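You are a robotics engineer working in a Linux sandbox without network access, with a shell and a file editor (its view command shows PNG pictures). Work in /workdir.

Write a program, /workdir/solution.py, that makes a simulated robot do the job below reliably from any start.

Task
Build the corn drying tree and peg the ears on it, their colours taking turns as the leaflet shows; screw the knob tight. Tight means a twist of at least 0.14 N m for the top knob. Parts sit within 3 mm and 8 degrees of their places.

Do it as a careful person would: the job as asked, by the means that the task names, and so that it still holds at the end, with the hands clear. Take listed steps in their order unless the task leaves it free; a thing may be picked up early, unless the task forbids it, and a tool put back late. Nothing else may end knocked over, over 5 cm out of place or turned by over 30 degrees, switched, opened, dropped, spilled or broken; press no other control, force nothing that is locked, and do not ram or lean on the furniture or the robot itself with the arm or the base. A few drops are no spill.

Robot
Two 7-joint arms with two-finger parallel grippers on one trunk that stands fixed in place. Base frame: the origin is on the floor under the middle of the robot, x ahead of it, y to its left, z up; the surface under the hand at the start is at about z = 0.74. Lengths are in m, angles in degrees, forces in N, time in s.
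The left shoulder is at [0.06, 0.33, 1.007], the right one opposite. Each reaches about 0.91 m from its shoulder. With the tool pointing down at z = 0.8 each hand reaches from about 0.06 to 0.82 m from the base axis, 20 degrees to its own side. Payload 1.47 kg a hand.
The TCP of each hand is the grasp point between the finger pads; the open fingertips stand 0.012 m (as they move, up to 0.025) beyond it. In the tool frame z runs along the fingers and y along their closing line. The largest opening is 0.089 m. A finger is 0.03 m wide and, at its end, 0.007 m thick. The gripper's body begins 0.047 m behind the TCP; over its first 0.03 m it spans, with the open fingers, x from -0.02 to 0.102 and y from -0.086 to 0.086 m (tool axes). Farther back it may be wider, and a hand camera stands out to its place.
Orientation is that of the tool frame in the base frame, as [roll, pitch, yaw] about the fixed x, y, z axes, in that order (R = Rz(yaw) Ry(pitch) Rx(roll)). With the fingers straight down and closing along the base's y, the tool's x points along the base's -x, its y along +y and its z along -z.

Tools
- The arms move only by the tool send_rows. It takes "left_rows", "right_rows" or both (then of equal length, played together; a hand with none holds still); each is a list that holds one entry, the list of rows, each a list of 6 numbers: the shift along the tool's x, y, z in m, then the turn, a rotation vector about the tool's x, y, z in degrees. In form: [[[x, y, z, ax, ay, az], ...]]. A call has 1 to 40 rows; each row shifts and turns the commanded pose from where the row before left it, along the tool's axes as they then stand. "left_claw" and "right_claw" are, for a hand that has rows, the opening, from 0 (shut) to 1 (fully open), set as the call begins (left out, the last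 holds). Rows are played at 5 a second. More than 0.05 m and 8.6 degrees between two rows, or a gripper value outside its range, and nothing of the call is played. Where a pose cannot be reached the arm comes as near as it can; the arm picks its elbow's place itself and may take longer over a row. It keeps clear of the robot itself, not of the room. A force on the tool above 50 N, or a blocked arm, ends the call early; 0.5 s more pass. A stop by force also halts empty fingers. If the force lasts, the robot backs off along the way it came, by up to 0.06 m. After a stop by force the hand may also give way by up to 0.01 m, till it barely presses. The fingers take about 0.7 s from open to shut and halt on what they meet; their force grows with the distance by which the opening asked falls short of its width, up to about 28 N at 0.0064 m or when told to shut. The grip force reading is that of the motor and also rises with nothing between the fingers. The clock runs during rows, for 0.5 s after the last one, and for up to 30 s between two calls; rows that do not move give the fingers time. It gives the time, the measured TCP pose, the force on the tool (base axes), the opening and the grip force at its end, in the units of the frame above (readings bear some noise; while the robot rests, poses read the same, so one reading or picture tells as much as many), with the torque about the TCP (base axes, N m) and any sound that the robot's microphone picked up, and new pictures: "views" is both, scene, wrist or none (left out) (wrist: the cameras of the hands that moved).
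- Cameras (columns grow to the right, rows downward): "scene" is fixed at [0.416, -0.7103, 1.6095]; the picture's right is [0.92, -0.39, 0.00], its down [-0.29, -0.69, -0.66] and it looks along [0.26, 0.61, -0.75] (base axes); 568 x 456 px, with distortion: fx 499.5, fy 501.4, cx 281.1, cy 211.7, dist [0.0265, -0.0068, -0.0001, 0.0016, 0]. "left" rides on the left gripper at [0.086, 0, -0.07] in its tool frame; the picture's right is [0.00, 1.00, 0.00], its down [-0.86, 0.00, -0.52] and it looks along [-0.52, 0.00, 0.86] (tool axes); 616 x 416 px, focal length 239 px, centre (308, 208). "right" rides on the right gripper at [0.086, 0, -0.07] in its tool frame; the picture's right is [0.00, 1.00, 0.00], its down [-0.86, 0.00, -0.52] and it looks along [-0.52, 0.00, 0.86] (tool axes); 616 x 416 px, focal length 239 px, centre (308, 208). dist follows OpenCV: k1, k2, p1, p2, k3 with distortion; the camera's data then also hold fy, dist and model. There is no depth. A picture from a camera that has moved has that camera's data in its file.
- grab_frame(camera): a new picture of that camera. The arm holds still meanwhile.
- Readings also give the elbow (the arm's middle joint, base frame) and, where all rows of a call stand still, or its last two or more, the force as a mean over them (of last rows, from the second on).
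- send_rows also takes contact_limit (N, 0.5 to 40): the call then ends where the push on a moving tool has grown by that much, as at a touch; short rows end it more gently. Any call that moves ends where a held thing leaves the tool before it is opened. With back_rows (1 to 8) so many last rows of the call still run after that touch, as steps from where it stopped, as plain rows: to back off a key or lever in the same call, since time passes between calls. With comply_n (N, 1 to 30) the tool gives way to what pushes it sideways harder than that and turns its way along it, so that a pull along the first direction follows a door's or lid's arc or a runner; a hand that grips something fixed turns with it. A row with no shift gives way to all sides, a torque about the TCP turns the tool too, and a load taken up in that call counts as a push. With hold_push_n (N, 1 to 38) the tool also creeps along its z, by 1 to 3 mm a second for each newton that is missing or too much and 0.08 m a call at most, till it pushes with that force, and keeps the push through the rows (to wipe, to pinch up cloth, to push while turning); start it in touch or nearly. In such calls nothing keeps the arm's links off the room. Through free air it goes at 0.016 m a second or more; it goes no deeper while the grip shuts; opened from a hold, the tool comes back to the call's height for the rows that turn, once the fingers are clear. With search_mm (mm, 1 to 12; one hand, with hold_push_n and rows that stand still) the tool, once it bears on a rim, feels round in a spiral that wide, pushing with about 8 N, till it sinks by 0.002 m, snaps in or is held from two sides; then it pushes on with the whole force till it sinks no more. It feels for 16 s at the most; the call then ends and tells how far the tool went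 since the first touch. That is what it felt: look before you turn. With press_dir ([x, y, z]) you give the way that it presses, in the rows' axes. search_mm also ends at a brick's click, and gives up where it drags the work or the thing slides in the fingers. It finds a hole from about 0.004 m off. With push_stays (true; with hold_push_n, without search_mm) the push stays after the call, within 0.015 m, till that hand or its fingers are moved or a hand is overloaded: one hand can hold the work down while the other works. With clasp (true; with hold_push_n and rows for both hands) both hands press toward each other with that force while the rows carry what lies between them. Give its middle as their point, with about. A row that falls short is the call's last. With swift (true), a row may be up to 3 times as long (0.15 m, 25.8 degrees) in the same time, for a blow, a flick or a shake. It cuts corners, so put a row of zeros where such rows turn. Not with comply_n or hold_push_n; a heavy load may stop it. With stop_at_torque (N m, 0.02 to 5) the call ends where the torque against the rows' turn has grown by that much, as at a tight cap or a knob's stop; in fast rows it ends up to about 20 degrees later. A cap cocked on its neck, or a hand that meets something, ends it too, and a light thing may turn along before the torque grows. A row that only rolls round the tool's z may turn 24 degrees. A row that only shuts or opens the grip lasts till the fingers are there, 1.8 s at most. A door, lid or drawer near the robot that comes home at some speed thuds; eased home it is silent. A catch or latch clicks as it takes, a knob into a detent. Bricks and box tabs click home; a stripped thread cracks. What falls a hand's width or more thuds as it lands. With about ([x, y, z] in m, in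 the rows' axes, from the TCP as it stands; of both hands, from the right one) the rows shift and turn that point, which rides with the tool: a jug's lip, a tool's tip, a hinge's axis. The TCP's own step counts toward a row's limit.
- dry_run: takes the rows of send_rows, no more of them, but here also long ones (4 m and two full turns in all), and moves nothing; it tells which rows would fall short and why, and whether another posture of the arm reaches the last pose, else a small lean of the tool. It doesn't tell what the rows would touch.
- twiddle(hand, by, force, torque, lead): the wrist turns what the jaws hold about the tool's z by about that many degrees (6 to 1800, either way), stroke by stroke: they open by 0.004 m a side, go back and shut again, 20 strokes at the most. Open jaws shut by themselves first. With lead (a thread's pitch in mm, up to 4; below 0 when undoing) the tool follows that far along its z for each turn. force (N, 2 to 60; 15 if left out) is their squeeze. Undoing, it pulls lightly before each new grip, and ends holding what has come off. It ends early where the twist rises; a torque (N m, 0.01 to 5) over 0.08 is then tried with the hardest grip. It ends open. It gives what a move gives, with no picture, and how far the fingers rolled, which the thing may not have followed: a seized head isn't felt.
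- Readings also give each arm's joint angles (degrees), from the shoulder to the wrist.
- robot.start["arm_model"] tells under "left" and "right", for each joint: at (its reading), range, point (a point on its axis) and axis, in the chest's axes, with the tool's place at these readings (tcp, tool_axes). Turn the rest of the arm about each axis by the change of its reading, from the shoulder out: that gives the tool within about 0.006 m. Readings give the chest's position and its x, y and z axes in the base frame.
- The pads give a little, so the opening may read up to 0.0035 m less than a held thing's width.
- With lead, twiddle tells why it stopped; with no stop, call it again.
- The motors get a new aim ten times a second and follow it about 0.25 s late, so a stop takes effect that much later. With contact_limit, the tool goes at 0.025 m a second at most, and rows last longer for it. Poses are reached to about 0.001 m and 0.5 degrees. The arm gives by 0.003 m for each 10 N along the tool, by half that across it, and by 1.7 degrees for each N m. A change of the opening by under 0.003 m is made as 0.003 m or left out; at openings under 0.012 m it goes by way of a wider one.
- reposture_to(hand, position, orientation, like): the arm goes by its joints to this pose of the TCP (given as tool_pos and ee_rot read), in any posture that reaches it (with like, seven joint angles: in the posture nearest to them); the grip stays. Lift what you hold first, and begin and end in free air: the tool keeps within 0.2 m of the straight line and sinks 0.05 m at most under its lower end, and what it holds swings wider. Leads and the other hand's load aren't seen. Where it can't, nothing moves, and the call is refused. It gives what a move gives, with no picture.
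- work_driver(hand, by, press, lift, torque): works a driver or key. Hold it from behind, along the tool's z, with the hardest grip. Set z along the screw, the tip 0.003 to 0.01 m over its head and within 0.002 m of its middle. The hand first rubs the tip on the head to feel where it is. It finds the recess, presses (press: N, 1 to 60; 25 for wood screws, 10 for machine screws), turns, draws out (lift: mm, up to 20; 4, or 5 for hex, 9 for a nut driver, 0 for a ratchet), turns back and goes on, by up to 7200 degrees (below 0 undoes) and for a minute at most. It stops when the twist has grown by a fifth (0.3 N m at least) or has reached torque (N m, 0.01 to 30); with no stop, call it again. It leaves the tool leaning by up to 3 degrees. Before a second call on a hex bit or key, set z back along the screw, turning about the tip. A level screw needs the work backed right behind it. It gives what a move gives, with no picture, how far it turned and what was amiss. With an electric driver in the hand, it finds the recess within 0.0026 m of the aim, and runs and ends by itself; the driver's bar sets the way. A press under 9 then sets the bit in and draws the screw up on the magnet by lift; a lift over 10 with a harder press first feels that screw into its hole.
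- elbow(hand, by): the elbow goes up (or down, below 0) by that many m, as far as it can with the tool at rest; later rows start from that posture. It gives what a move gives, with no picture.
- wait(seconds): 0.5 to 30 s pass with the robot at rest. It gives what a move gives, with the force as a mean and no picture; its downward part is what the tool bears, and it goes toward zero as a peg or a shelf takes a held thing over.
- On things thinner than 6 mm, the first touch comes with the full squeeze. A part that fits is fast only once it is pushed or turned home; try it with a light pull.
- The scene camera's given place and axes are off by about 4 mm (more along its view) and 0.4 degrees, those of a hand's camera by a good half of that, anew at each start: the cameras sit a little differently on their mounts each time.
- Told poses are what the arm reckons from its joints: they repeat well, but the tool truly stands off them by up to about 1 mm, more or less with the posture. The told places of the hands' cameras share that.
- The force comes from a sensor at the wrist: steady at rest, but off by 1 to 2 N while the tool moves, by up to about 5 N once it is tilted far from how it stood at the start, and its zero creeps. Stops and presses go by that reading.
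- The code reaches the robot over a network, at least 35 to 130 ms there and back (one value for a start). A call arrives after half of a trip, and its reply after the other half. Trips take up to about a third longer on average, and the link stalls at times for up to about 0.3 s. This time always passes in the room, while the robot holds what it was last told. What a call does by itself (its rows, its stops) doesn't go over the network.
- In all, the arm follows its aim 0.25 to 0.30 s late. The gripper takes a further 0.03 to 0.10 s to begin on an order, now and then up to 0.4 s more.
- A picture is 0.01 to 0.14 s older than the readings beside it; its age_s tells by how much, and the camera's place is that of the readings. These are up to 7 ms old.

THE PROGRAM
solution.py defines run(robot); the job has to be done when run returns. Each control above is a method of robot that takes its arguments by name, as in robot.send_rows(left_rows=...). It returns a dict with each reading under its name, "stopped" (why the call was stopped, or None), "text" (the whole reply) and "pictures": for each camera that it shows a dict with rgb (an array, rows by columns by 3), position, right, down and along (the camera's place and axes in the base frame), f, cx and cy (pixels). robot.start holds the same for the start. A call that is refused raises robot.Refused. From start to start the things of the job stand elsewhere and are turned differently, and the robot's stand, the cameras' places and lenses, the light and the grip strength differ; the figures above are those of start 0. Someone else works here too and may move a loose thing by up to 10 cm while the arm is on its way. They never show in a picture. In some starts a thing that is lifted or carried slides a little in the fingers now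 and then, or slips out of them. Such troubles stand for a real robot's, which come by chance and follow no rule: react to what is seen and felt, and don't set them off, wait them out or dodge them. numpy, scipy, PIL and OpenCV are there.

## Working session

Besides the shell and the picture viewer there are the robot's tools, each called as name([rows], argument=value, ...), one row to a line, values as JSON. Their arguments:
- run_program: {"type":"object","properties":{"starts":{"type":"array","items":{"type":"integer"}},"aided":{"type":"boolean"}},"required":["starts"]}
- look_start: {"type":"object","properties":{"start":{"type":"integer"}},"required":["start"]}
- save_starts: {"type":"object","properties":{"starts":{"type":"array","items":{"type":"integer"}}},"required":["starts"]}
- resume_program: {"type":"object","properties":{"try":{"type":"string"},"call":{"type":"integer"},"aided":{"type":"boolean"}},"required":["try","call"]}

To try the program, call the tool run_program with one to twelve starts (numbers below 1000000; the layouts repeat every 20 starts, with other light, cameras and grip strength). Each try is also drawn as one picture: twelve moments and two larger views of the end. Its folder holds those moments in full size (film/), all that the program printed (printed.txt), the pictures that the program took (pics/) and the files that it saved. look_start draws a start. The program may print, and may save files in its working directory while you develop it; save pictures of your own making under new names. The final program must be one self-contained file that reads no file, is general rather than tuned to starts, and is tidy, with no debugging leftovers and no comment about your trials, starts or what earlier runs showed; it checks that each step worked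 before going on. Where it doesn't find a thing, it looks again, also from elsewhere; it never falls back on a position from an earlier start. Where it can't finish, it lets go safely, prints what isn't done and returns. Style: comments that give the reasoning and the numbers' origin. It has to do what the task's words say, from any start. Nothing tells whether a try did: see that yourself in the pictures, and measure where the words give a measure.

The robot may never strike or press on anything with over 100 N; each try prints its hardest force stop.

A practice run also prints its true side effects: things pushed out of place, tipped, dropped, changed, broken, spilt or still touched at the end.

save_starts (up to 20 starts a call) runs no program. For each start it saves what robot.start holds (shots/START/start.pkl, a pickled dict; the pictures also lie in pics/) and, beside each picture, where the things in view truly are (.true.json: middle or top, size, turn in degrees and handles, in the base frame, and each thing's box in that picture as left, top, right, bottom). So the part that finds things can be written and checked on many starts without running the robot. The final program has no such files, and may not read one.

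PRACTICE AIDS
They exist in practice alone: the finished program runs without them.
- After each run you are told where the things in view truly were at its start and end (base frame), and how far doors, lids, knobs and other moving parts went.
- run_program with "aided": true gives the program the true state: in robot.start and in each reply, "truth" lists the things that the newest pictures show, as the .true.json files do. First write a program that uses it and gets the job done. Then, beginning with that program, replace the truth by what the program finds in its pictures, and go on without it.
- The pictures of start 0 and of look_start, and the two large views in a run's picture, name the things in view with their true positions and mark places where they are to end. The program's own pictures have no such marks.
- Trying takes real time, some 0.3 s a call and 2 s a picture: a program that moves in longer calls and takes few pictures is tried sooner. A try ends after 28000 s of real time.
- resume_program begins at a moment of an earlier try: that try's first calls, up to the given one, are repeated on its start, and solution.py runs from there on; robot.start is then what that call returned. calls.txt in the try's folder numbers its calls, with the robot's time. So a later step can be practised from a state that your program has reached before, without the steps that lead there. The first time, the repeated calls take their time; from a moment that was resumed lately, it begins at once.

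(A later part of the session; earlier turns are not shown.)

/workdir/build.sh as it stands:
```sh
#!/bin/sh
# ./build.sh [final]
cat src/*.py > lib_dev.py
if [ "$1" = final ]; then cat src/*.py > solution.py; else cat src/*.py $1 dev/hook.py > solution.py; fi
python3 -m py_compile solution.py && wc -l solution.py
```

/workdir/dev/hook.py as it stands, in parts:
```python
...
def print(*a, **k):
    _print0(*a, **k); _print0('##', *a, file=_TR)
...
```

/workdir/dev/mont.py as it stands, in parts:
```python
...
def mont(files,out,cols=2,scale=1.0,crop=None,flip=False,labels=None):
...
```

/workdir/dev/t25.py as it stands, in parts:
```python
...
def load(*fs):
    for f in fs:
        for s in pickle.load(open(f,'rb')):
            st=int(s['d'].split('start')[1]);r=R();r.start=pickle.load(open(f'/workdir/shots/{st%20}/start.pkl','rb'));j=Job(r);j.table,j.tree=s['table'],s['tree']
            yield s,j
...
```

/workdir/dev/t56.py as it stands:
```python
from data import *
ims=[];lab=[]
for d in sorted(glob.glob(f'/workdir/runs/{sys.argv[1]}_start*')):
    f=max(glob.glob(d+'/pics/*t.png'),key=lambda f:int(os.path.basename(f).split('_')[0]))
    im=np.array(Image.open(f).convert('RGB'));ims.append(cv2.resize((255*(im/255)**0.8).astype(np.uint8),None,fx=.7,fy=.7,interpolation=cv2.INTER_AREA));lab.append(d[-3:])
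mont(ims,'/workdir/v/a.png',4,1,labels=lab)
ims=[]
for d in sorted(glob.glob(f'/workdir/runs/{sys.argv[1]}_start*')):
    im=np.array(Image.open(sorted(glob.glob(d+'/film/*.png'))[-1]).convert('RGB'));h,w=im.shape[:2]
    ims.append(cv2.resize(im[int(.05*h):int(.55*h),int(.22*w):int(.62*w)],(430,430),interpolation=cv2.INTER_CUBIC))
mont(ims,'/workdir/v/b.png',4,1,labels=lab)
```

```bash
cd /workdir; for s in 223 252 239; do grep -P " l .* e\[-?\d+, (4[4-9]|5\d)," runs/034_start$s/trace.txt | sed 's/F\[.*Tz//' | cut -c1-150; echo; done; ./build.sh final; md5sum solution.py; awk 'length>100' solution.py; python3 -m pyflakes solution.py 2>&1 | head; grep -n -i "trial\|earlier run\|debug\|start [0-9]\|open(" solution.py
```

```text
0.0 l __init__/__init__ [ 437.   378.5 1038.5] h-180 t-0 w88.8 0.0 q[69, -44, -56, 122, -35, 87, -155] e[4, 52, 124] PIC0 
3.4 l rest/go/untwist/feel [ 436.9  377.8 1099.9] h-180 t-0 w88.8 0.0 q[70, -41, -52, 112, -31, 95, -157] e[4, 50, 125]  
1826.3 l travel/go/_move1/move [660.  288.9 856.1] h-90 t48 w30.0 0.01 q[-45, 50, 46, 90, 16, 60, -108] e[26, 48, 117]  
1827.8 l travel/go/_move1/move [660.4 288.7 851.1] h-90 t63 w30.0 0.01 q[-49, 59, 49, 85, 22, 66, -114] e[27, 51, 113] PIC178 
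1829.2 l travel/go/keep_elbow_up/command [660.5 288.7 852.7] h-90 t62 w30.0 0.01 q[-31, 49, 22, 83, 45, 76, -126] e[29, 44, 116]  left hand out of rea
1832.7 l set_down/put/lower/feel [658.8 286.9 783.7] h-90 t63 w30.0 0.03 q[-30, 57, 21, 82, 45, 72, -131] e[31, 45, 113]  
1835.0 l set_down/put/lower/feel [659.  287.  769.3] h-90 t63 w30.0 0.0 q[-30, 59, 21, 81, 44, 71, -131] e[31, 45, 112]  stopped in row 8 (left hand):
1836.1 l set_down/put/release/set_opening [659.  286.9 769.2] h-90 t63 w40.8 0.02 q[-30, 59, 21, 81, 44, 71, -131] e[31, 45, 112]  
1837.7 l put/withdraw/_move1/move [659.3 287.8 848.5] h-90 t63 w40.8 0.04 q[-31, 50, 23, 84, 45, 75, -126] e[29, 44, 116] PIC179 

0.0 l __init__/__init__ [ 410.   214.8 1030.7] h-180 t-0 w88.9 0.0 q[83, -38, -50, 126, -28, 81, -136] e[8, 48, 126] PIC0 
3.6 l rest/go/untwist/feel [ 409.6  214.6 1100.6] h-180 t-0 w88.9 -0.01 q[83, -35, -46, 115, -24, 91, -137] e[8, 47, 127]  
3650.2 l travel/go/_move1/move [776.7 392.6 854.3] h-40 t37 w29.6 -0.05 q[-38, 49, 37, 86, 7, 29, -63] e[27, 46, 117] PIC420 

0.0 l __init__/__init__ [ 466.4  259.3 1001.6] h-180 t-0 w88.9 0.0 q[86, -32, -63, 122, -30, 76, -145] e[10, 47, 127] PIC0 
4.8 l rest/go/untwist/feel [ 465.9  258.8 1099.7] h-180 t-0 w88.9 -0.01 q[86, -30, -57, 107, -25, 90, -148] e[9, 45, 128]  

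1889 solution.py
a826a13836849500966369191ba860b4  solution.py
python3.13: No module named pyflakes
```

run_program(starts=[260,261,262,263,264,265,266,267,268,269])

```text
start 260: the program ran to its end; ended at 700 s after 188 calls; force stops 0; side effects: none; picture: runs/035_start260/film.png
truly, at the start (base frame, m): drying tree foot middle [0.616, -0.098, 0.827], turned -176.0 degrees; short spacer middle [0.448, -0.064, 0.754], turned -92.0 degrees; large peg wheel middle [0.538, -0.357, 0.758], turned -91.0 degrees; yellow corn ear middle [0.78, 0.364, 0.772], turned 71.0 degrees; red corn ear middle [0.514, 0.212, 0.776], turned -110.0 degrees; yellow corn ear middle [0.781, 0.256, 0.772], turned 32.0 degrees; red corn ear middle [0.444, 0.369, 0.772], turned -14.0 degrees; yellow corn ear middle [0.462, 0.127, 0.776], turned 112.0 degrees; red corn ear middle [0.595, 0.22, 0.776], turned -90.0 degrees; yellow corn ear middle [0.627, 0.386, 0.772], turned 38.0 degrees; red corn ear middle [0.595, 0.154, 0.776], turned -90.0 degrees; long spacer middle [0.445, -0.177, 0.774], turned -92.0 degrees; small peg wheel middle [0.72, -0.36, 0.758], turned -91.0 degrees; purple corn ear middle [0.784, 0.196, 0.772], turned -3.0 degrees; cream corn ear middle [0.634, 0.295, 0.776], turned 119.0 degrees; purple corn ear middle [0.513, 0.278, 0.776], turned -67.0 degrees
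truly, at the end (base frame, m): drying tree foot middle [0.616, -0.098, 0.827], turned -176.0 degrees; short spacer middle [0.616, -0.098, 0.767], turned -107.0 degrees; large peg wheel middle [0.616, -0.098, 0.791], turned -70.0 degrees; yellow corn ear middle [0.708, -0.063, 0.817], turned 71.0 degrees; red corn ear middle [0.528, -0.057, 0.817], turned -144.0 degrees; yellow corn ear middle [0.65, -0.19, 0.817], turned 7.0 degrees; red corn ear middle [0.656, -0.009, 0.817], turned -38.0 degrees; yellow corn ear middle [0.581, -0.006, 0.817], turned 106.0 degrees; red corn ear middle [0.575, -0.187, 0.817], turned -115.0 degrees; yellow corn ear middle [0.524, -0.132, 0.817], turned -2.0 degrees; red corn ear middle [0.705, -0.138, 0.817], turned -106.0 degrees; long spacer middle [0.616, -0.098, 0.833], turned -145.0 degrees; small peg wheel middle [0.616, -0.098, 0.877], turned -39.0 degrees; purple corn ear middle [0.67, -0.077, 0.903], turned 21.0 degrees; cream corn ear middle [0.625, -0.041, 0.903], turned 125.0 degrees; purple corn ear middle [0.572, -0.062, 0.903], turned -112.0 degrees
Done: the tree is built, the knob is tight and all ears are pegged.

start 261: the program ran to its end; ended at 724 s after 202 calls; force stops 0; side effects: none; picture: runs/035_start261/film.png
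truly, at the start (base frame, m): drying tree foot middle [0.68, 0.007, 0.827], turned 148.0 degrees; short spacer middle [0.498, 0.063, 0.754], turned -86.0 degrees; large peg wheel middle [0.593, -0.278, 0.758], turned -90.0 degrees; yellow corn ear middle [0.775, 0.386, 0.776], turned -90.0 degrees; red corn ear middle [0.626, 0.319, 0.776], turned 145.0 degrees; yellow corn ear middle [0.71, 0.32, 0.776], turned -90.0 degrees; red corn ear middle [0.471, 0.476, 0.772], turned -1.0 degrees; yellow corn ear middle [0.515, 0.254, 0.776], turned -90.0 degrees; red corn ear middle [0.816, 0.452, 0.772], turned -130.0 degrees; yellow corn ear middle [0.68, 0.464, 0.772], turned 134.0 degrees; red corn ear middle [0.645, 0.254, 0.776], turned -90.0 degrees; long spacer middle [0.505, -0.05, 0.774], turned -86.0 degrees; small peg wheel middle [0.775, -0.277, 0.758], turned -90.0 degrees; purple corn ear middle [0.774, 0.292, 0.776], turned -3.0 degrees; cream corn ear middle [0.645, 0.386, 0.776], turned -90.0 degrees; purple corn ear middle [0.535, 0.398, 0.776], turned -142.0 degrees
truly, at the end (base frame, m): drying tree foot middle [0.655, -0.033, 0.827], turned 149.0 degrees; short spacer middle [0.655, -0.032, 0.767], turned -57.0 degrees; large peg wheel middle [0.655, -0.032, 0.791], turned -31.0 degrees; yellow corn ear middle [0.632, 0.063, 0.817], turned -119.0 degrees; red corn ear middle [0.571, 0.019, 0.817], turned 23.0 degrees; yellow corn ear middle [0.56, -0.055, 0.817], turned -134.0 degrees; red corn ear middle [0.604, -0.116, 0.817], turned -114.0 degrees; yellow corn ear middle [0.678, -0.127, 0.817], turned -57.0 degrees; red corn ear middle [0.705, 0.052, 0.817], turned -175.0 degrees; yellow corn ear middle [0.749, -0.009, 0.817], turned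 157.0 degrees; red corn ear middle [0.739, -0.083, 0.817], turned -93.0 degrees; long spacer middle [0.655, -0.033, 0.833], turned -64.0 degrees; small peg wheel middle [0.655, -0.033, 0.877], turned -77.0 degrees; purple corn ear middle [0.6, -0.017, 0.903], turned -26.0 degrees; cream corn ear middle [0.612, -0.073, 0.903], turned -148.0 degrees; purple corn ear middle [0.697, 0.007, 0.903], turned 113.0 degrees
Done: the tree is built, the knob is tight and all ears are pegged.

start 262: the program ran to its end; ended at 693 s after 189 calls; force stops 0; side effects: none; picture: runs/035_start262/film.png
truly, at the start (base frame, m): drying tree foot middle [0.571, -0.033, 0.827], turned -98.0 degrees; short spacer middle [0.338, -0.045, 0.754], turned -92.0 degrees; large peg wheel middle [0.439, -0.341, 0.758], turned -89.0 degrees; yellow corn ear middle [0.625, 0.286, 0.776], turned -90.0 degrees; red corn ear middle [0.416, 0.232, 0.776], turned -63.0 degrees; yellow corn ear middle [0.681, 0.257, 0.772], turned 25.0 degrees; red corn ear middle [0.408, 0.36, 0.772], turned -78.0 degrees; yellow corn ear middle [0.379, 0.136, 0.776], turned -176.0 degrees; red corn ear middle [0.685, 0.319, 0.772], turned 9.0 degrees; yellow corn ear middle [0.567, 0.4, 0.772], turned -139.0 degrees; red corn ear middle [0.495, 0.154, 0.776], turned -90.0 degrees; long spacer middle [0.333, -0.157, 0.774], turned -92.0 degrees; small peg wheel middle [0.621, -0.339, 0.758], turned -89.0 degrees; purple corn ear middle [0.614, 0.17, 0.776], turned 65.0 degrees; cream corn ear middle [0.568, 0.246, 0.776], turned 134.0 degrees; purple corn ear middle [0.47, 0.365, 0.772], turned 101.0 degrees
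truly, at the end (base frame, m): drying tree foot middle [0.571, -0.033, 0.827], turned -98.0 degrees; large peg wheel middle [0.571, -0.033, 0.791], turned -62.0 degrees; yellow corn ear middle [0.485, -0.079, 0.817], turned -135.0 degrees; red corn ear middle [0.476, -0.005, 0.817], turned -107.0 degrees; yellow corn ear middle [0.524, 0.054, 0.817], turned 48.0 degrees; red corn ear middle [0.598, 0.061, 0.817], turned -145.0 degrees; yellow corn ear middle [0.617, -0.118, 0.817], turned 126.0 degrees; red corn ear middle [0.543, -0.127, 0.817], turned -40.0 degrees; yellow corn ear middle [0.657, 0.014, 0.817], turned -176.0 degrees; red corn ear middle [0.664, -0.061, 0.817], turned -64.0 degrees; long spacer middle [0.57, -0.033, 0.833], turned -103.0 degrees; small peg wheel middle [0.57, -0.033, 0.877], turned -32.0 degrees; purple corn ear middle [0.522, -0.002, 0.903], turned 40.0 degrees; cream corn ear middle [0.519, -0.059, 0.903], turned 98.0 degrees; purple corn ear middle [0.622, -0.006, 0.903], turned 96.0 degrees; cream corn ear middle [0.572, 0.025, 0.903], turned -26.0 degrees
Done: the tree is built, the knob is tight and all ears are pegged.

start 263: the program ran to its end; ended at 689 s after 192 calls; force stops 0; side effects: none; picture: runs/035_start263/film.png
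truly, at the start (base frame, m): drying tree foot middle [0.502, 0.069, 0.827], turned -70.0 degrees; short spacer middle [0.304, 0.066, 0.754], turned -91.0 degrees; large peg wheel middle [0.388, -0.26, 0.758], turned -90.0 degrees; yellow corn ear middle [0.586, 0.401, 0.776], turned -37.0 degrees; red corn ear middle [0.312, 0.477, 0.772], turned -66.0 degrees; yellow corn ear middle [0.596, 0.459, 0.772], turned 56.0 degrees; red corn ear middle [0.337, 0.396, 0.776], turned 115.0 degrees; yellow corn ear middle [0.315, 0.254, 0.776], turned -90.0 degrees; red corn ear middle [0.445, 0.32, 0.776], turned -90.0 degrees; yellow corn ear middle [0.5, 0.465, 0.772], turned 93.0 degrees; red corn ear middle [0.365, 0.227, 0.776], turned -157.0 degrees; long spacer middle [0.301, -0.047, 0.774], turned -91.0 degrees; small peg wheel middle [0.57, -0.26, 0.758], turned -90.0 degrees; purple corn ear middle [0.554, 0.293, 0.776], turned 121.0 degrees; cream corn ear middle [0.445, 0.386, 0.776], turned -90.0 degrees; purple corn ear middle [0.398, 0.343, 0.776], turned -72.0 degrees
truly, at the end (base frame, m): drying tree foot middle [0.502, 0.069, 0.827], turned -70.0 degrees; large peg wheel middle [0.502, 0.069, 0.791], turned -67.0 degrees; yellow corn ear middle [0.463, 0.159, 0.817], turned -65.0 degrees; red corn ear middle [0.538, 0.16, 0.817], turned -121.0 degrees; yellow corn ear middle [0.412, 0.031, 0.817], turned -29.0 degrees; red corn ear middle [0.466, -0.022, 0.817], turned 59.0 degrees; yellow corn ear middle [0.541, -0.021, 0.817], turned -106.0 degrees; red corn ear middle [0.411, 0.105, 0.817], turned -113.0 degrees; yellow corn ear middle [0.592, 0.108, 0.817], turned 58.0 degrees; red corn ear middle [0.593, 0.033, 0.817], turned 140.0 degrees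; small peg wheel middle [0.502, 0.069, 0.877], turned -66.0 degrees; purple corn ear middle [0.445, 0.075, 0.903], turned 56.0 degrees; cream corn ear middle [0.468, 0.022, 0.903], turned -136.0 degrees; purple corn ear middle [0.536, 0.115, 0.903], turned -55.0 degrees; cream corn ear middle [0.479, 0.121, 0.903], turned 143.0 degrees; purple corn ear middle [0.526, 0.016, 0.903], turned 138.0 degrees
Done: the tree is built, the knob is tight and all ears are pegged.

start 264: the program ran to its end; ended at 686 s after 189 calls; force stops 0; side effects: none; picture: runs/035_start264/film.png
truly, at the start (base frame, m): drying tree foot middle [0.606, -0.058, 0.827], turned -2.0 degrees; short spacer middle [0.41, 0.032, 0.754], turned -93.0 degrees; large peg wheel middle [0.488, -0.319, 0.758], turned -93.0 degrees; yellow corn ear middle [0.657, 0.271, 0.776], turned 18.0 degrees; red corn ear middle [0.437, 0.429, 0.772], turned -17.0 degrees; yellow corn ear middle [0.668, 0.361, 0.776], turned -62.0 degrees; red corn ear middle [0.489, 0.398, 0.772], turned 91.0 degrees; yellow corn ear middle [0.415, 0.204, 0.776], turned -90.0 degrees; red corn ear middle [0.545, 0.27, 0.776], turned -90.0 degrees; yellow corn ear middle [0.548, 0.427, 0.772], turned -70.0 degrees; red corn ear middle [0.545, 0.204, 0.776], turned -90.0 degrees; long spacer middle [0.405, -0.081, 0.774], turned -93.0 degrees; small peg wheel middle [0.67, -0.328, 0.758], turned -93.0 degrees; purple corn ear middle [0.73, 0.279, 0.772], turned 141.0 degrees; cream corn ear middle [0.545, 0.336, 0.776], turned -90.0 degrees; purple corn ear middle [0.4, 0.297, 0.776], turned 73.0 degrees
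truly, at the end (base frame, m): drying tree foot middle [0.606, -0.058, 0.827], turned -2.0 degrees; large peg wheel middle [0.606, -0.058, 0.791], turned -60.0 degrees; yellow corn ear middle [0.654, -0.143, 0.817], turned 14.0 degrees; red corn ear middle [0.632, 0.037, 0.817], turned -54.0 degrees; yellow corn ear middle [0.521, -0.106, 0.817], turned -117.0 degrees; red corn ear middle [0.58, -0.152, 0.817], turned 90.0 degrees; yellow corn ear middle [0.557, 0.028, 0.817], turned -107.0 degrees; red corn ear middle [0.7, -0.084, 0.817], turned 105.0 degrees; yellow corn ear middle [0.69, -0.009, 0.817], turned -165.0 degrees; red corn ear middle [0.511, -0.032, 0.817], turned -113.0 degrees; long spacer middle [0.606, -0.058, 0.833], turned -114.0 degrees; small peg wheel middle [0.605, -0.058, 0.877], turned -87.0 degrees; purple corn ear middle [0.654, -0.027, 0.903], turned 141.0 degrees; cream corn ear middle [0.602, -0.001, 0.903], turned -117.0 degrees; purple corn ear middle [0.554, -0.032, 0.903], turned 41.0 degrees; cream corn ear middle [0.656, -0.085, 0.903], turned -75.0 degrees
Done: the tree is built, the knob is tight and all ears are pegged.

start 265: the program ran to its end; ended at 706 s after 196 calls; force stops 0; side effects: none; picture: runs/035_start265/film.png
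truly, at the start (base frame, m): drying tree foot middle [0.641, -0.04, 0.827], turned -86.0 degrees; short spacer middle [0.396, 0.04, 0.754], turned -83.0 degrees; large peg wheel middle [0.488, -0.31, 0.758], turned -90.0 degrees; yellow corn ear middle [0.675, 0.336, 0.776], turned -90.0 degrees; red corn ear middle [0.443, 0.43, 0.772], turned 117.0 degrees; yellow corn ear middle [0.621, 0.229, 0.776], turned -156.0 degrees; red corn ear middle [0.364, 0.369, 0.772], turned -123.0 degrees; yellow corn ear middle [0.662, 0.178, 0.776], turned 107.0 degrees; red corn ear middle [0.726, 0.337, 0.772], turned 59.0 degrees; yellow corn ear middle [0.599, 0.355, 0.776], turned -47.0 degrees; red corn ear middle [0.545, 0.204, 0.776], turned -90.0 degrees; long spacer middle [0.411, -0.072, 0.774], turned -83.0 degrees; small peg wheel middle [0.67, -0.31, 0.758], turned -90.0 degrees; purple corn ear middle [0.675, 0.27, 0.776], turned -90.0 degrees; cream corn ear middle [0.571, 0.444, 0.772], turned -111.0 degrees; purple corn ear middle [0.508, 0.267, 0.776], turned -84.0 degrees
truly, at the end (base frame, m): drying tree foot middle [0.641, -0.04, 0.827], turned -86.0 degrees; large peg wheel middle [0.641, -0.04, 0.791], turned -61.0 degrees; yellow corn ear middle [0.556, -0.087, 0.817], turned -156.0 degrees; red corn ear middle [0.667, 0.055, 0.817], turned 73.0 degrees; yellow corn ear middle [0.593, 0.046, 0.817], turned -172.0 degrees; red corn ear middle [0.546, -0.014, 0.817], turned 165.0 degrees; yellow corn ear middle [0.689, -0.125, 0.817], turned 33.0 degrees; red corn ear middle [0.615, -0.134, 0.817], turned 2.0 degrees; yellow corn ear middle [0.726, 0.009, 0.817], turned -41.0 degrees; red corn ear middle [0.735, -0.067, 0.817], turned -63.0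 degrees; long spacer middle [0.641, -0.04, 0.833], turned -69.0 degrees; small peg wheel middle [0.641, -0.04, 0.877], turned -87.0 degrees; purple corn ear middle [0.689, -0.009, 0.903], turned -92.0 degrees; cream corn ear middle [0.638, 0.017, 0.903], turned -165.0 degrees; purple corn ear middle [0.59, -0.014, 0.903], turned -128.0 degrees; cream corn ear middle [0.592, -0.071, 0.903], turned -176.0 degrees
Done: the tree is built, the knob is tight and all ears are pegged.

start 266: the program ran to its end; ended at 1482 s after 473 calls; force stops 0; side effects: none; picture: runs/035_start266/film.png
truly, at the start (base frame, m): drying tree foot middle [0.599, 0.049, 0.827], turned -94.0 degrees; short spacer middle [0.36, 0.039, 0.754], turned -86.0 degrees; large peg wheel middle [0.438, -0.31, 0.758], turned -90.0 degrees; yellow corn ear middle [0.497, 0.251, 0.776], turned -160.0 degrees; red corn ear middle [0.37, 0.252, 0.776], turned -80.0 degrees; yellow corn ear middle [0.667, 0.395, 0.772], turned 128.0 degrees; red corn ear middle [0.473, 0.426, 0.772], turned -73.0 degrees; yellow corn ear middle [0.365, 0.204, 0.776], turned -90.0 degrees; red corn ear middle [0.679, 0.255, 0.772], turned -154.0 degrees; yellow corn ear middle [0.56, 0.336, 0.776], turned -90.0 degrees; red corn ear middle [0.495, 0.204, 0.776], turned -90.0 degrees; long spacer middle [0.369, -0.074, 0.774], turned -86.0 degrees; small peg wheel middle [0.62, -0.31, 0.758], turned -90.0 degrees; purple corn ear middle [0.592, 0.413, 0.772], turned -35.0 degrees; cream corn ear middle [0.495, 0.336, 0.776], turned -90.0 degrees; purple corn ear middle [0.406, 0.31, 0.776], turned -106.0 degrees
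truly, at the end (base frame, m): drying tree foot middle [0.598, 0.049, 0.827], turned -94.0 degrees; large peg wheel middle [0.598, 0.049, 0.791], turned -156.0 degrees; yellow corn ear middle [0.638, -0.04, 0.817], turned 96.0 degrees; red corn ear middle [0.507, 0.085, 0.817], turned 133.0 degrees; yellow corn ear middle [0.687, 0.089, 0.817], turned 120.0 degrees; red corn ear middle [0.633, 0.14, 0.817], turned -84.0 degrees; red corn ear middle [0.563, -0.042, 0.817], turned -177.0 degrees; yellow corn ear middle [0.559, 0.139, 0.817], turned -83.0 degrees; red corn ear middle [0.689, 0.014, 0.817], turned -107.0 degrees; long spacer middle [0.598, 0.049, 0.833], turned -114.0 degrees; small peg wheel middle [0.598, 0.049, 0.877], turned -66.0 degrees; purple corn ear middle [0.632, 0.096, 0.903], turned -20.0 degrees; cream corn ear middle [0.564, 0.002, 0.903], turned -127.0 degrees; cream corn ear middle [0.575, 0.102, 0.903], turned -61.0 degrees; purple corn ear middle [0.622, -0.004, 0.903], turned -106.0 degrees; cream corn ear middle [0.655, 0.044, 0.903], turned 35.0 degrees
Mishap: the fingers did not close on the washer
Mishap: the knob is not seen in its seat
Done: the tree is built, the knob is tight and all ears are pegged.

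start 267: the program ran to its end; ended at 690 s after 190 calls; force stops 0; side effects: none; picture: runs/035_start267/film.png
truly, at the start (base frame, m): drying tree foot middle [0.562, 0.094, 0.827], turned 175.0 degrees; short spacer middle [0.403, 0.034, 0.754], turned -96.0 degrees; large peg wheel middle [0.488, -0.26, 0.758], turned -90.0 degrees; yellow corn ear middle [0.734, 0.461, 0.772], turned 164.0 degrees; red corn ear middle [0.428, 0.337, 0.776], turned 166.0 degrees; yellow corn ear middle [0.638, 0.337, 0.776], turned 99.0 degrees; red corn ear middle [0.383, 0.457, 0.772], turned -7.0 degrees; yellow corn ear middle [0.415, 0.254, 0.776], turned -90.0 degrees; red corn ear middle [0.545, 0.32, 0.776], turned -90.0 degrees; yellow corn ear middle [0.602, 0.41, 0.776], turned -59.0 degrees; red corn ear middle [0.674, 0.23, 0.776], turned 38.0 degrees; long spacer middle [0.391, -0.079, 0.774], turned -96.0 degrees; small peg wheel middle [0.67, -0.26, 0.758], turned -90.0 degrees; purple corn ear middle [0.687, 0.369, 0.776], turned 88.0 degrees; cream corn ear middle [0.595, 0.49, 0.772], turned -74.0 degrees; purple corn ear middle [0.481, 0.466, 0.772], turned 116.0 degrees
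truly, at the end (base frame, m): drying tree foot middle [0.562, 0.094, 0.827], turned 175.0 degrees; large peg wheel middle [0.562, 0.094, 0.791], turned -67.0 degrees; yellow corn ear middle [0.472, 0.056, 0.817], turned 124.0 degrees; red corn ear middle [0.471, 0.13, 0.817], turned 91.0 degrees; red corn ear middle [0.599, 0.185, 0.817], turned -41.0 degrees; yellow corn ear middle [0.601, 0.004, 0.817], turned -138.0 degrees; red corn ear middle [0.526, 0.004, 0.817], turned -108.0 degrees; yellow corn ear middle [0.652, 0.134, 0.817], turned -84.0 degrees; red corn ear middle [0.653, 0.058, 0.817], turned -23.0 degrees; long spacer middle [0.562, 0.094, 0.833], turned -100.0 degrees; small peg wheel middle [0.562, 0.094, 0.877], turned -65.0 degrees; purple corn ear middle [0.505, 0.099, 0.903], turned 50.0 degrees; cream corn ear middle [0.538, 0.147, 0.903], turned -98.0 degrees; purple corn ear middle [0.596, 0.141, 0.903], turned 126.0 degrees; cream corn ear middle [0.53, 0.047, 0.903], turned 43.0 degrees; purple corn ear middle [0.587, 0.042, 0.903], turned -104.0 degrees
Done: the tree is built, the knob is tight and all ears are pegged.

start 268: the program ran to its end; ended at 689 s after 189 calls; force stops 0; side effects: none; picture: runs/035_start268/film.png
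truly, at the start (base frame, m): drying tree foot middle [0.515, -0.109, 0.827], turned -108.0 degrees; short spacer middle [0.345, -0.038, 0.754], turned -93.0 degrees; large peg wheel middle [0.438, -0.36, 0.758], turned -90.0 degrees; yellow corn ear middle [0.625, 0.258, 0.776], turned -21.0 degrees; red corn ear middle [0.434, 0.349, 0.772], turned -45.0 degrees; yellow corn ear middle [0.606, 0.364, 0.772], turned -103.0 degrees; red corn ear middle [0.328, 0.345, 0.772], turned 91.0 degrees; yellow corn ear middle [0.365, 0.154, 0.776], turned -90.0 degrees; red corn ear middle [0.495, 0.22, 0.776], turned -90.0 degrees; yellow corn ear middle [0.566, 0.267, 0.776], turned -176.0 degrees; red corn ear middle [0.519, 0.147, 0.776], turned -91.0 degrees; long spacer middle [0.339, -0.15, 0.774], turned -93.0 degrees; small peg wheel middle [0.62, -0.36, 0.758], turned -90.0 degrees; purple corn ear middle [0.61, 0.195, 0.776], turned 174.0 degrees; cream corn ear middle [0.542, 0.357, 0.772], turned 98.0 degrees; purple corn ear middle [0.45, 0.237, 0.776], turned -81.0 degrees
truly, at the end (base frame, m): drying tree foot middle [0.515, -0.109, 0.827], turned -108.0 degrees; large peg wheel middle [0.515, -0.108, 0.791], turned -62.0 degrees; yellow corn ear middle [0.469, -0.022, 0.817], turned -9.0 degrees; red corn ear middle [0.544, -0.015, 0.817], turned -91.0 degrees; yellow corn ear middle [0.602, -0.062, 0.817], turned -148.0 degrees; red corn ear middle [0.487, -0.202, 0.817], turned 64.0 degrees; yellow corn ear middle [0.561, -0.195, 0.817], turned -38.0 degrees; red corn ear middle [0.422, -0.079, 0.817], turned -145.0 degrees; yellow corn ear middle [0.429, -0.154, 0.817], turned 137.0 degrees; red corn ear middle [0.608, -0.137, 0.817], turned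 -165.0 degrees; long spacer middle [0.515, -0.108, 0.833], turned -136.0 degrees; small peg wheel middle [0.515, -0.108, 0.877], turned -62.0 degrees; purple corn ear middle [0.458, -0.106, 0.903], turned 179.0 degrees; cream corn ear middle [0.488, -0.056, 0.903], turned 35.0 degrees; purple corn ear middle [0.546, -0.06, 0.903], turned -156.0 degrees; cream corn ear middle [0.484, -0.157, 0.903], turned 73.0 degrees
Done: the tree is built, the knob is tight and all ears are pegged.

start 269: the program ran to its end; ended at 700 s after 194 calls; force stops 0; side effects: none; picture: runs/035_start269/film.png
truly, at the start (base frame, m): drying tree foot middle [0.682, -0.176, 0.827], turned -150.0 degrees; short spacer middle [0.438, -0.109, 0.754], turned -86.0 degrees; large peg wheel middle [0.538, -0.471, 0.758], turned -94.0 degrees; yellow corn ear middle [0.725, 0.186, 0.776], turned -90.0 degrees; red corn ear middle [0.45, 0.194, 0.776], turned -11.0 degrees; yellow corn ear middle [0.732, 0.067, 0.776], turned -19.0 degrees; red corn ear middle [0.475, 0.275, 0.772], turned 24.0 degrees; yellow corn ear middle [0.465, 0.054, 0.776], turned -90.0 degrees; red corn ear middle [0.599, 0.094, 0.776], turned -32.0 degrees; yellow corn ear middle [0.589, 0.258, 0.772], turned 40.0 degrees; red corn ear middle [0.609, 0.036, 0.776], turned 64.0 degrees; long spacer middle [0.446, -0.222, 0.774], turned -86.0 degrees; small peg wheel middle [0.719, -0.484, 0.758], turned -94.0 degrees; purple corn ear middle [0.784, 0.173, 0.772], turned -122.0 degrees; cream corn ear middle [0.611, 0.155, 0.776], turned 104.0 degrees; purple corn ear middle [0.47, 0.154, 0.776], turned -129.0 degrees
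truly, at the end (base frame, m): drying tree foot middle [0.603, -0.129, 0.827], turned -168.0 degrees; short spacer middle [0.603, -0.128, 0.767], turned -65.0 degrees; large peg wheel middle [0.603, -0.128, 0.791], turned -55.0 degrees; yellow corn ear middle [0.523, -0.185, 0.817], turned -124.0 degrees; red corn ear middle [0.507, -0.112, 0.817], turned -13.0 degrees; yellow corn ear middle [0.659, -0.208, 0.817], turned -4.0 degrees; red corn ear middle [0.619, -0.032, 0.817], turned -9.0 degrees; yellow corn ear middle [0.546, -0.048, 0.817], turned -105.0 degrees; red corn ear middle [0.699, -0.145, 0.817], turned -48.0 degrees; yellow corn ear middle [0.682, -0.072, 0.817], turned 46.0 degrees; red corn ear middle [0.586, -0.225, 0.817], turned 21.0 degrees; long spacer middle [0.603, -0.129, 0.833], turned -51.0 degrees; small peg wheel middle [0.603, -0.129, 0.877], turned -54.0 degrees; purple corn ear middle [0.579, -0.182, 0.903], turned -106.0 degrees; cream corn ear middle [0.626, -0.076, 0.903], turned 69.0 degrees; purple corn ear middle [0.569, -0.082, 0.903], turned -154.0 degrees
Done: the tree is built, the knob is tight and all ears are pegged.
```

```bash
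cd /workdir; cd dev; python3 t56.py 035
```

```text
(no output)
```

View /workdir/v/b.png

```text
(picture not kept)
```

View /workdir/runs/035_start266/film.png

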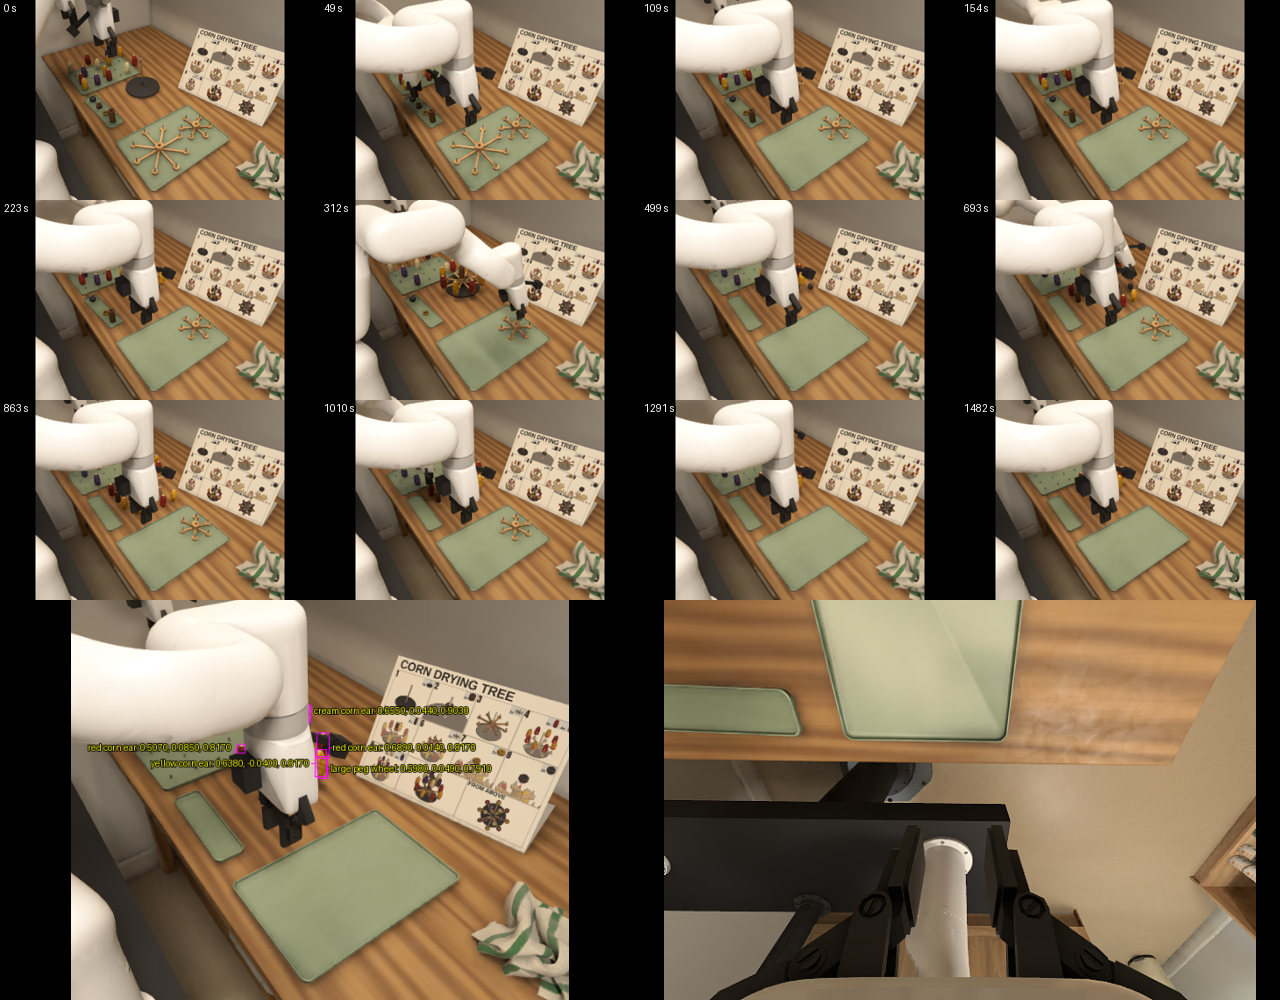

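View /workdir/v/a.png

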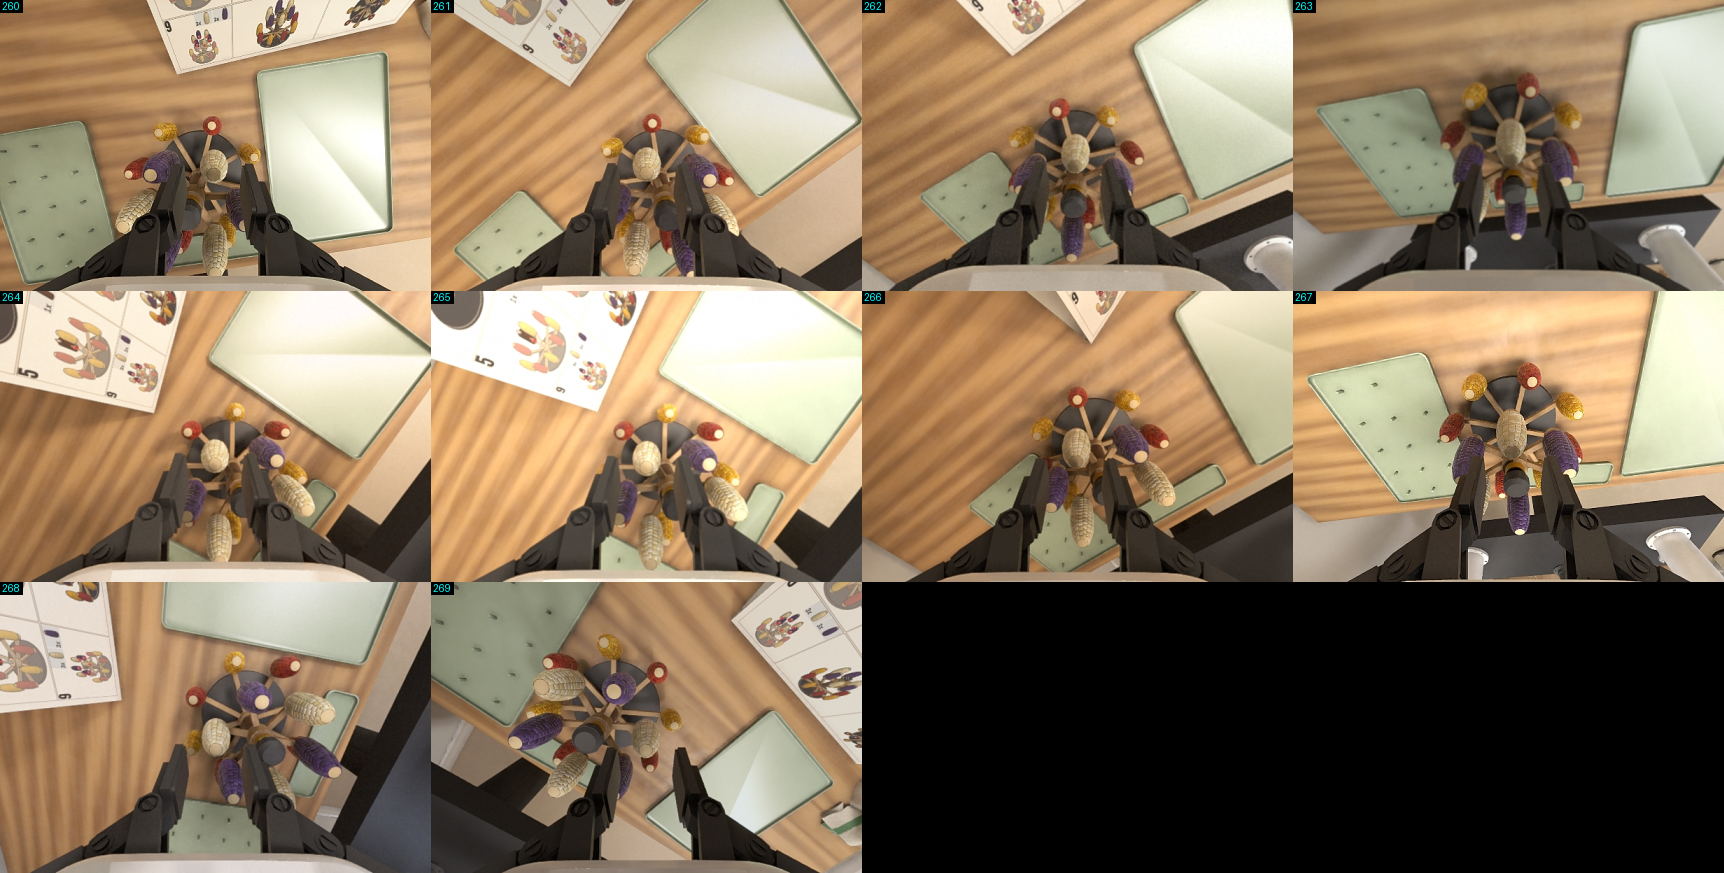

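```bash
cd /workdir; awk '$2>325 && $2<520' runs/035_start266/calls.txt | cut -c1-40 | awk '{printf "%s:%s%s ", $1,$2,($4=="send_rows"?"":$4)}'; echo; ls runs/035_start266/pics | grep png | awk -F_ '$1>115 && $1<185' | tr '\n' ' '; cat dev/t58.py | head -20
```

```text
110:328.5 111:329.5 112:331.1 113:335.6 114:339.2 115:343.1 116:344.3 117:345.5 118:348.5 119:351.4 120:354.2 121:356.3 122:359.5 123:362.4 124:365.2 125:372.1 126:376.4 127:377.4 128:379.2 129:380.2 130:382.1 131:386.4 132:387.4 133:389.2 134:390.2 135:392.2 136:396.3 137:397.3 138:400.6 139:402.3 140:405.3 141:406.4 142:407.4 143:408.6 144:413.1 145:416.3 146:420.3 147:421.5 148:424.8 149:426.6 150:428.4 151:429.5 152:435.8 153:436.9 154:437.9 155:439.1 156:441.9 157:444.8 158:447.7 159:449.7 160:452.9 161:455.8 162:458.6 163:473.0 164:476.5 165:478.5 166:479.5 167:482.6 168:486.1 169:487.8 170:488.8 171:490.0 172:492.9 173:498.7 174:502.9 175:505.0 176:506.2 177:510.1 178:513.6 179:515.1 180:516.1 181:517.3 
116_left.png 120_left.png 124_left.png 127_right.png 130_right.png 135_right.png 136_right.png 140_right.png 145_right.png 147_left.png 151_left.png 153_left.png 154_left.png 156_right.png 157_right.png 158_right.png 159_right.png 165_right.png 170_right.png 174_right.png 179_right.png 182_left.png # offline: start 219's pictures after the slip
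from t8 import *
import copy
def views(run,names,mounts):
    out=[]
    for n in names:
        j=json.load(open(f'/workdir/runs/{run}/pics/{n}.json'));rgb=np.array(Image.open(f'/workdir/runs/{run}/pics/{n}.png').convert('RGB'))
        v=View({**j,'rgb':rgb},FULL_OPENING,mounts[n.split('_')[1]]);v.rgb=rgb;out.append(v)
    return out
if __name__=='__main__':
  run='031_start219';N=sorted((os.path.basename(f)[:-4] for f in glob.glob(f'/workdir/runs/{run}/pics/*t.png')),key=lambda n:int(n.split('_')[0]))
  M={'left':np.zeros(3),'right':np.zeros(3)}
  for v in views(run,N[:2],M):calibrate(v)
  r=R();r.start=pickle.load(open('/workdir/shots/19/start.pkl','rb'));j=Job(r);V=views(run,N[2:8],M);j.look_around=lambda h:V;j.survey(STEPS[0],0)
  j.tree.shift_to(np.array([.647,-.084,0]));step=('large wheel',1)
  j.tree.wheels['large wheel']=Thing('large wheel',np.array([.648,-.084,.777]),yaw=-56);S=[];ims=[]
  for first,n in(('132_left',10),('421_right',20)):
    j.tree.done=[s for s in STEPS[:n] if s!=step]
    if n>10:j.tree.wheels['small wheel']=Thing('small wheel',np.array([.647,-.084,.863]),yaw=3)
    i=N.index(first);V=views(run,N[i:i+6] if n==10 else N[-6:],M);print(j.tree.locate(V,[]),j.table.take_stock(V,j.tree,'red ear'))
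```

```bash
cd /workdir/dev; cat > t65.py <<'E'
from data import *
run=sys.argv[1];ims=[];lab=[]
for n in sys.argv[2:]:
    f=glob.glob(f'/workdir/runs/{run}/pics/{int(n):03d}_*t.png')[0];j=json.load(open(f[:-3]+'json'))
    im=np.array(Image.open(f).convert('RGB'))[90:390,158:458];ims.append((255*(im/255)**0.7).astype(np.uint8));lab.append(f"{n} {j.get('time','')}")
mont(ims,'/workdir/v/a.png',5,1,labels=lab)
E
python3 - <<'E'
import glob,json,os
F=sorted(glob.glob('/workdir/runs/035_start266/pics/*t.json'),key=lambda f:int(os.path.basename(f).split('_')[0]))
for f in F:
    n=int(os.path.basename(f).split('_')[0])
    if 160<n<235: print(os.path.basename(f)[:5],[round(v,2) for v in json.load(open(f))['position']],end='; ')
print([os.path.basename(f)[:5] for f in F[-26:]])
E
```

```text
165_r [0.4, -0.02, 0.92]; 170_r [0.42, -0.02, 0.92]; 174_r [0.66, 0.1, 1.04]; 179_r [0.67, 0.11, 1.03]; 182_l [0.42, 0.05, 0.92]; 185_l [0.67, 0.01, 1.04]; 193_l [0.68, 0.01, 1.05]; 194_l [0.61, 0.07, 1.11]; 195_l [0.72, 0.3, 1.13]; 196_l [0.48, 0.28, 1.11]; 198_r [0.61, -0.07, 1.11]; 199_r [0.72, -0.3, 1.13]; 200_r [0.48, -0.28, 1.11]; 203_l [0.65, 0.04, 1.04]; 206_l [0.57, -0.07, 0.95]; 210_l [0.58, -0.07, 0.9]; 211_l [0.61, 0.07, 1.11]; 214_r [0.68, 0.08, 1.0]; 217_r [0.7, -0.31, 0.92]; 221_r [0.71, -0.31, 0.89]; 222_r [0.61, -0.07, 1.12]; 225_l [0.63, 0.06, 1.01]; 228_l [0.48, 0.04, 0.97]; 232_l [0.48, 0.04, 0.96]; 233_l [0.61, 0.07, 1.12]; 234_l [0.75, 0.0, 0.98]; ['453_l', '457_l', '462_l', '463_l', '466_l', '474_l', '475_l', '481_l', '482_l', '486_l', '490_l', '491_l', '494_l', '498_l', '499_l', '502_l', '506_l', '507_l', '510_l', '515_l', '516_l', '519_l', '523_l', '524_l', '527_l', '531_l']
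```

```bash
cd /workdir/dev; python3 t65.py 035_start266 140 147 151 165 170 179 182 185 193 194 198 457 462 475 481
```

```text
(no output)
```

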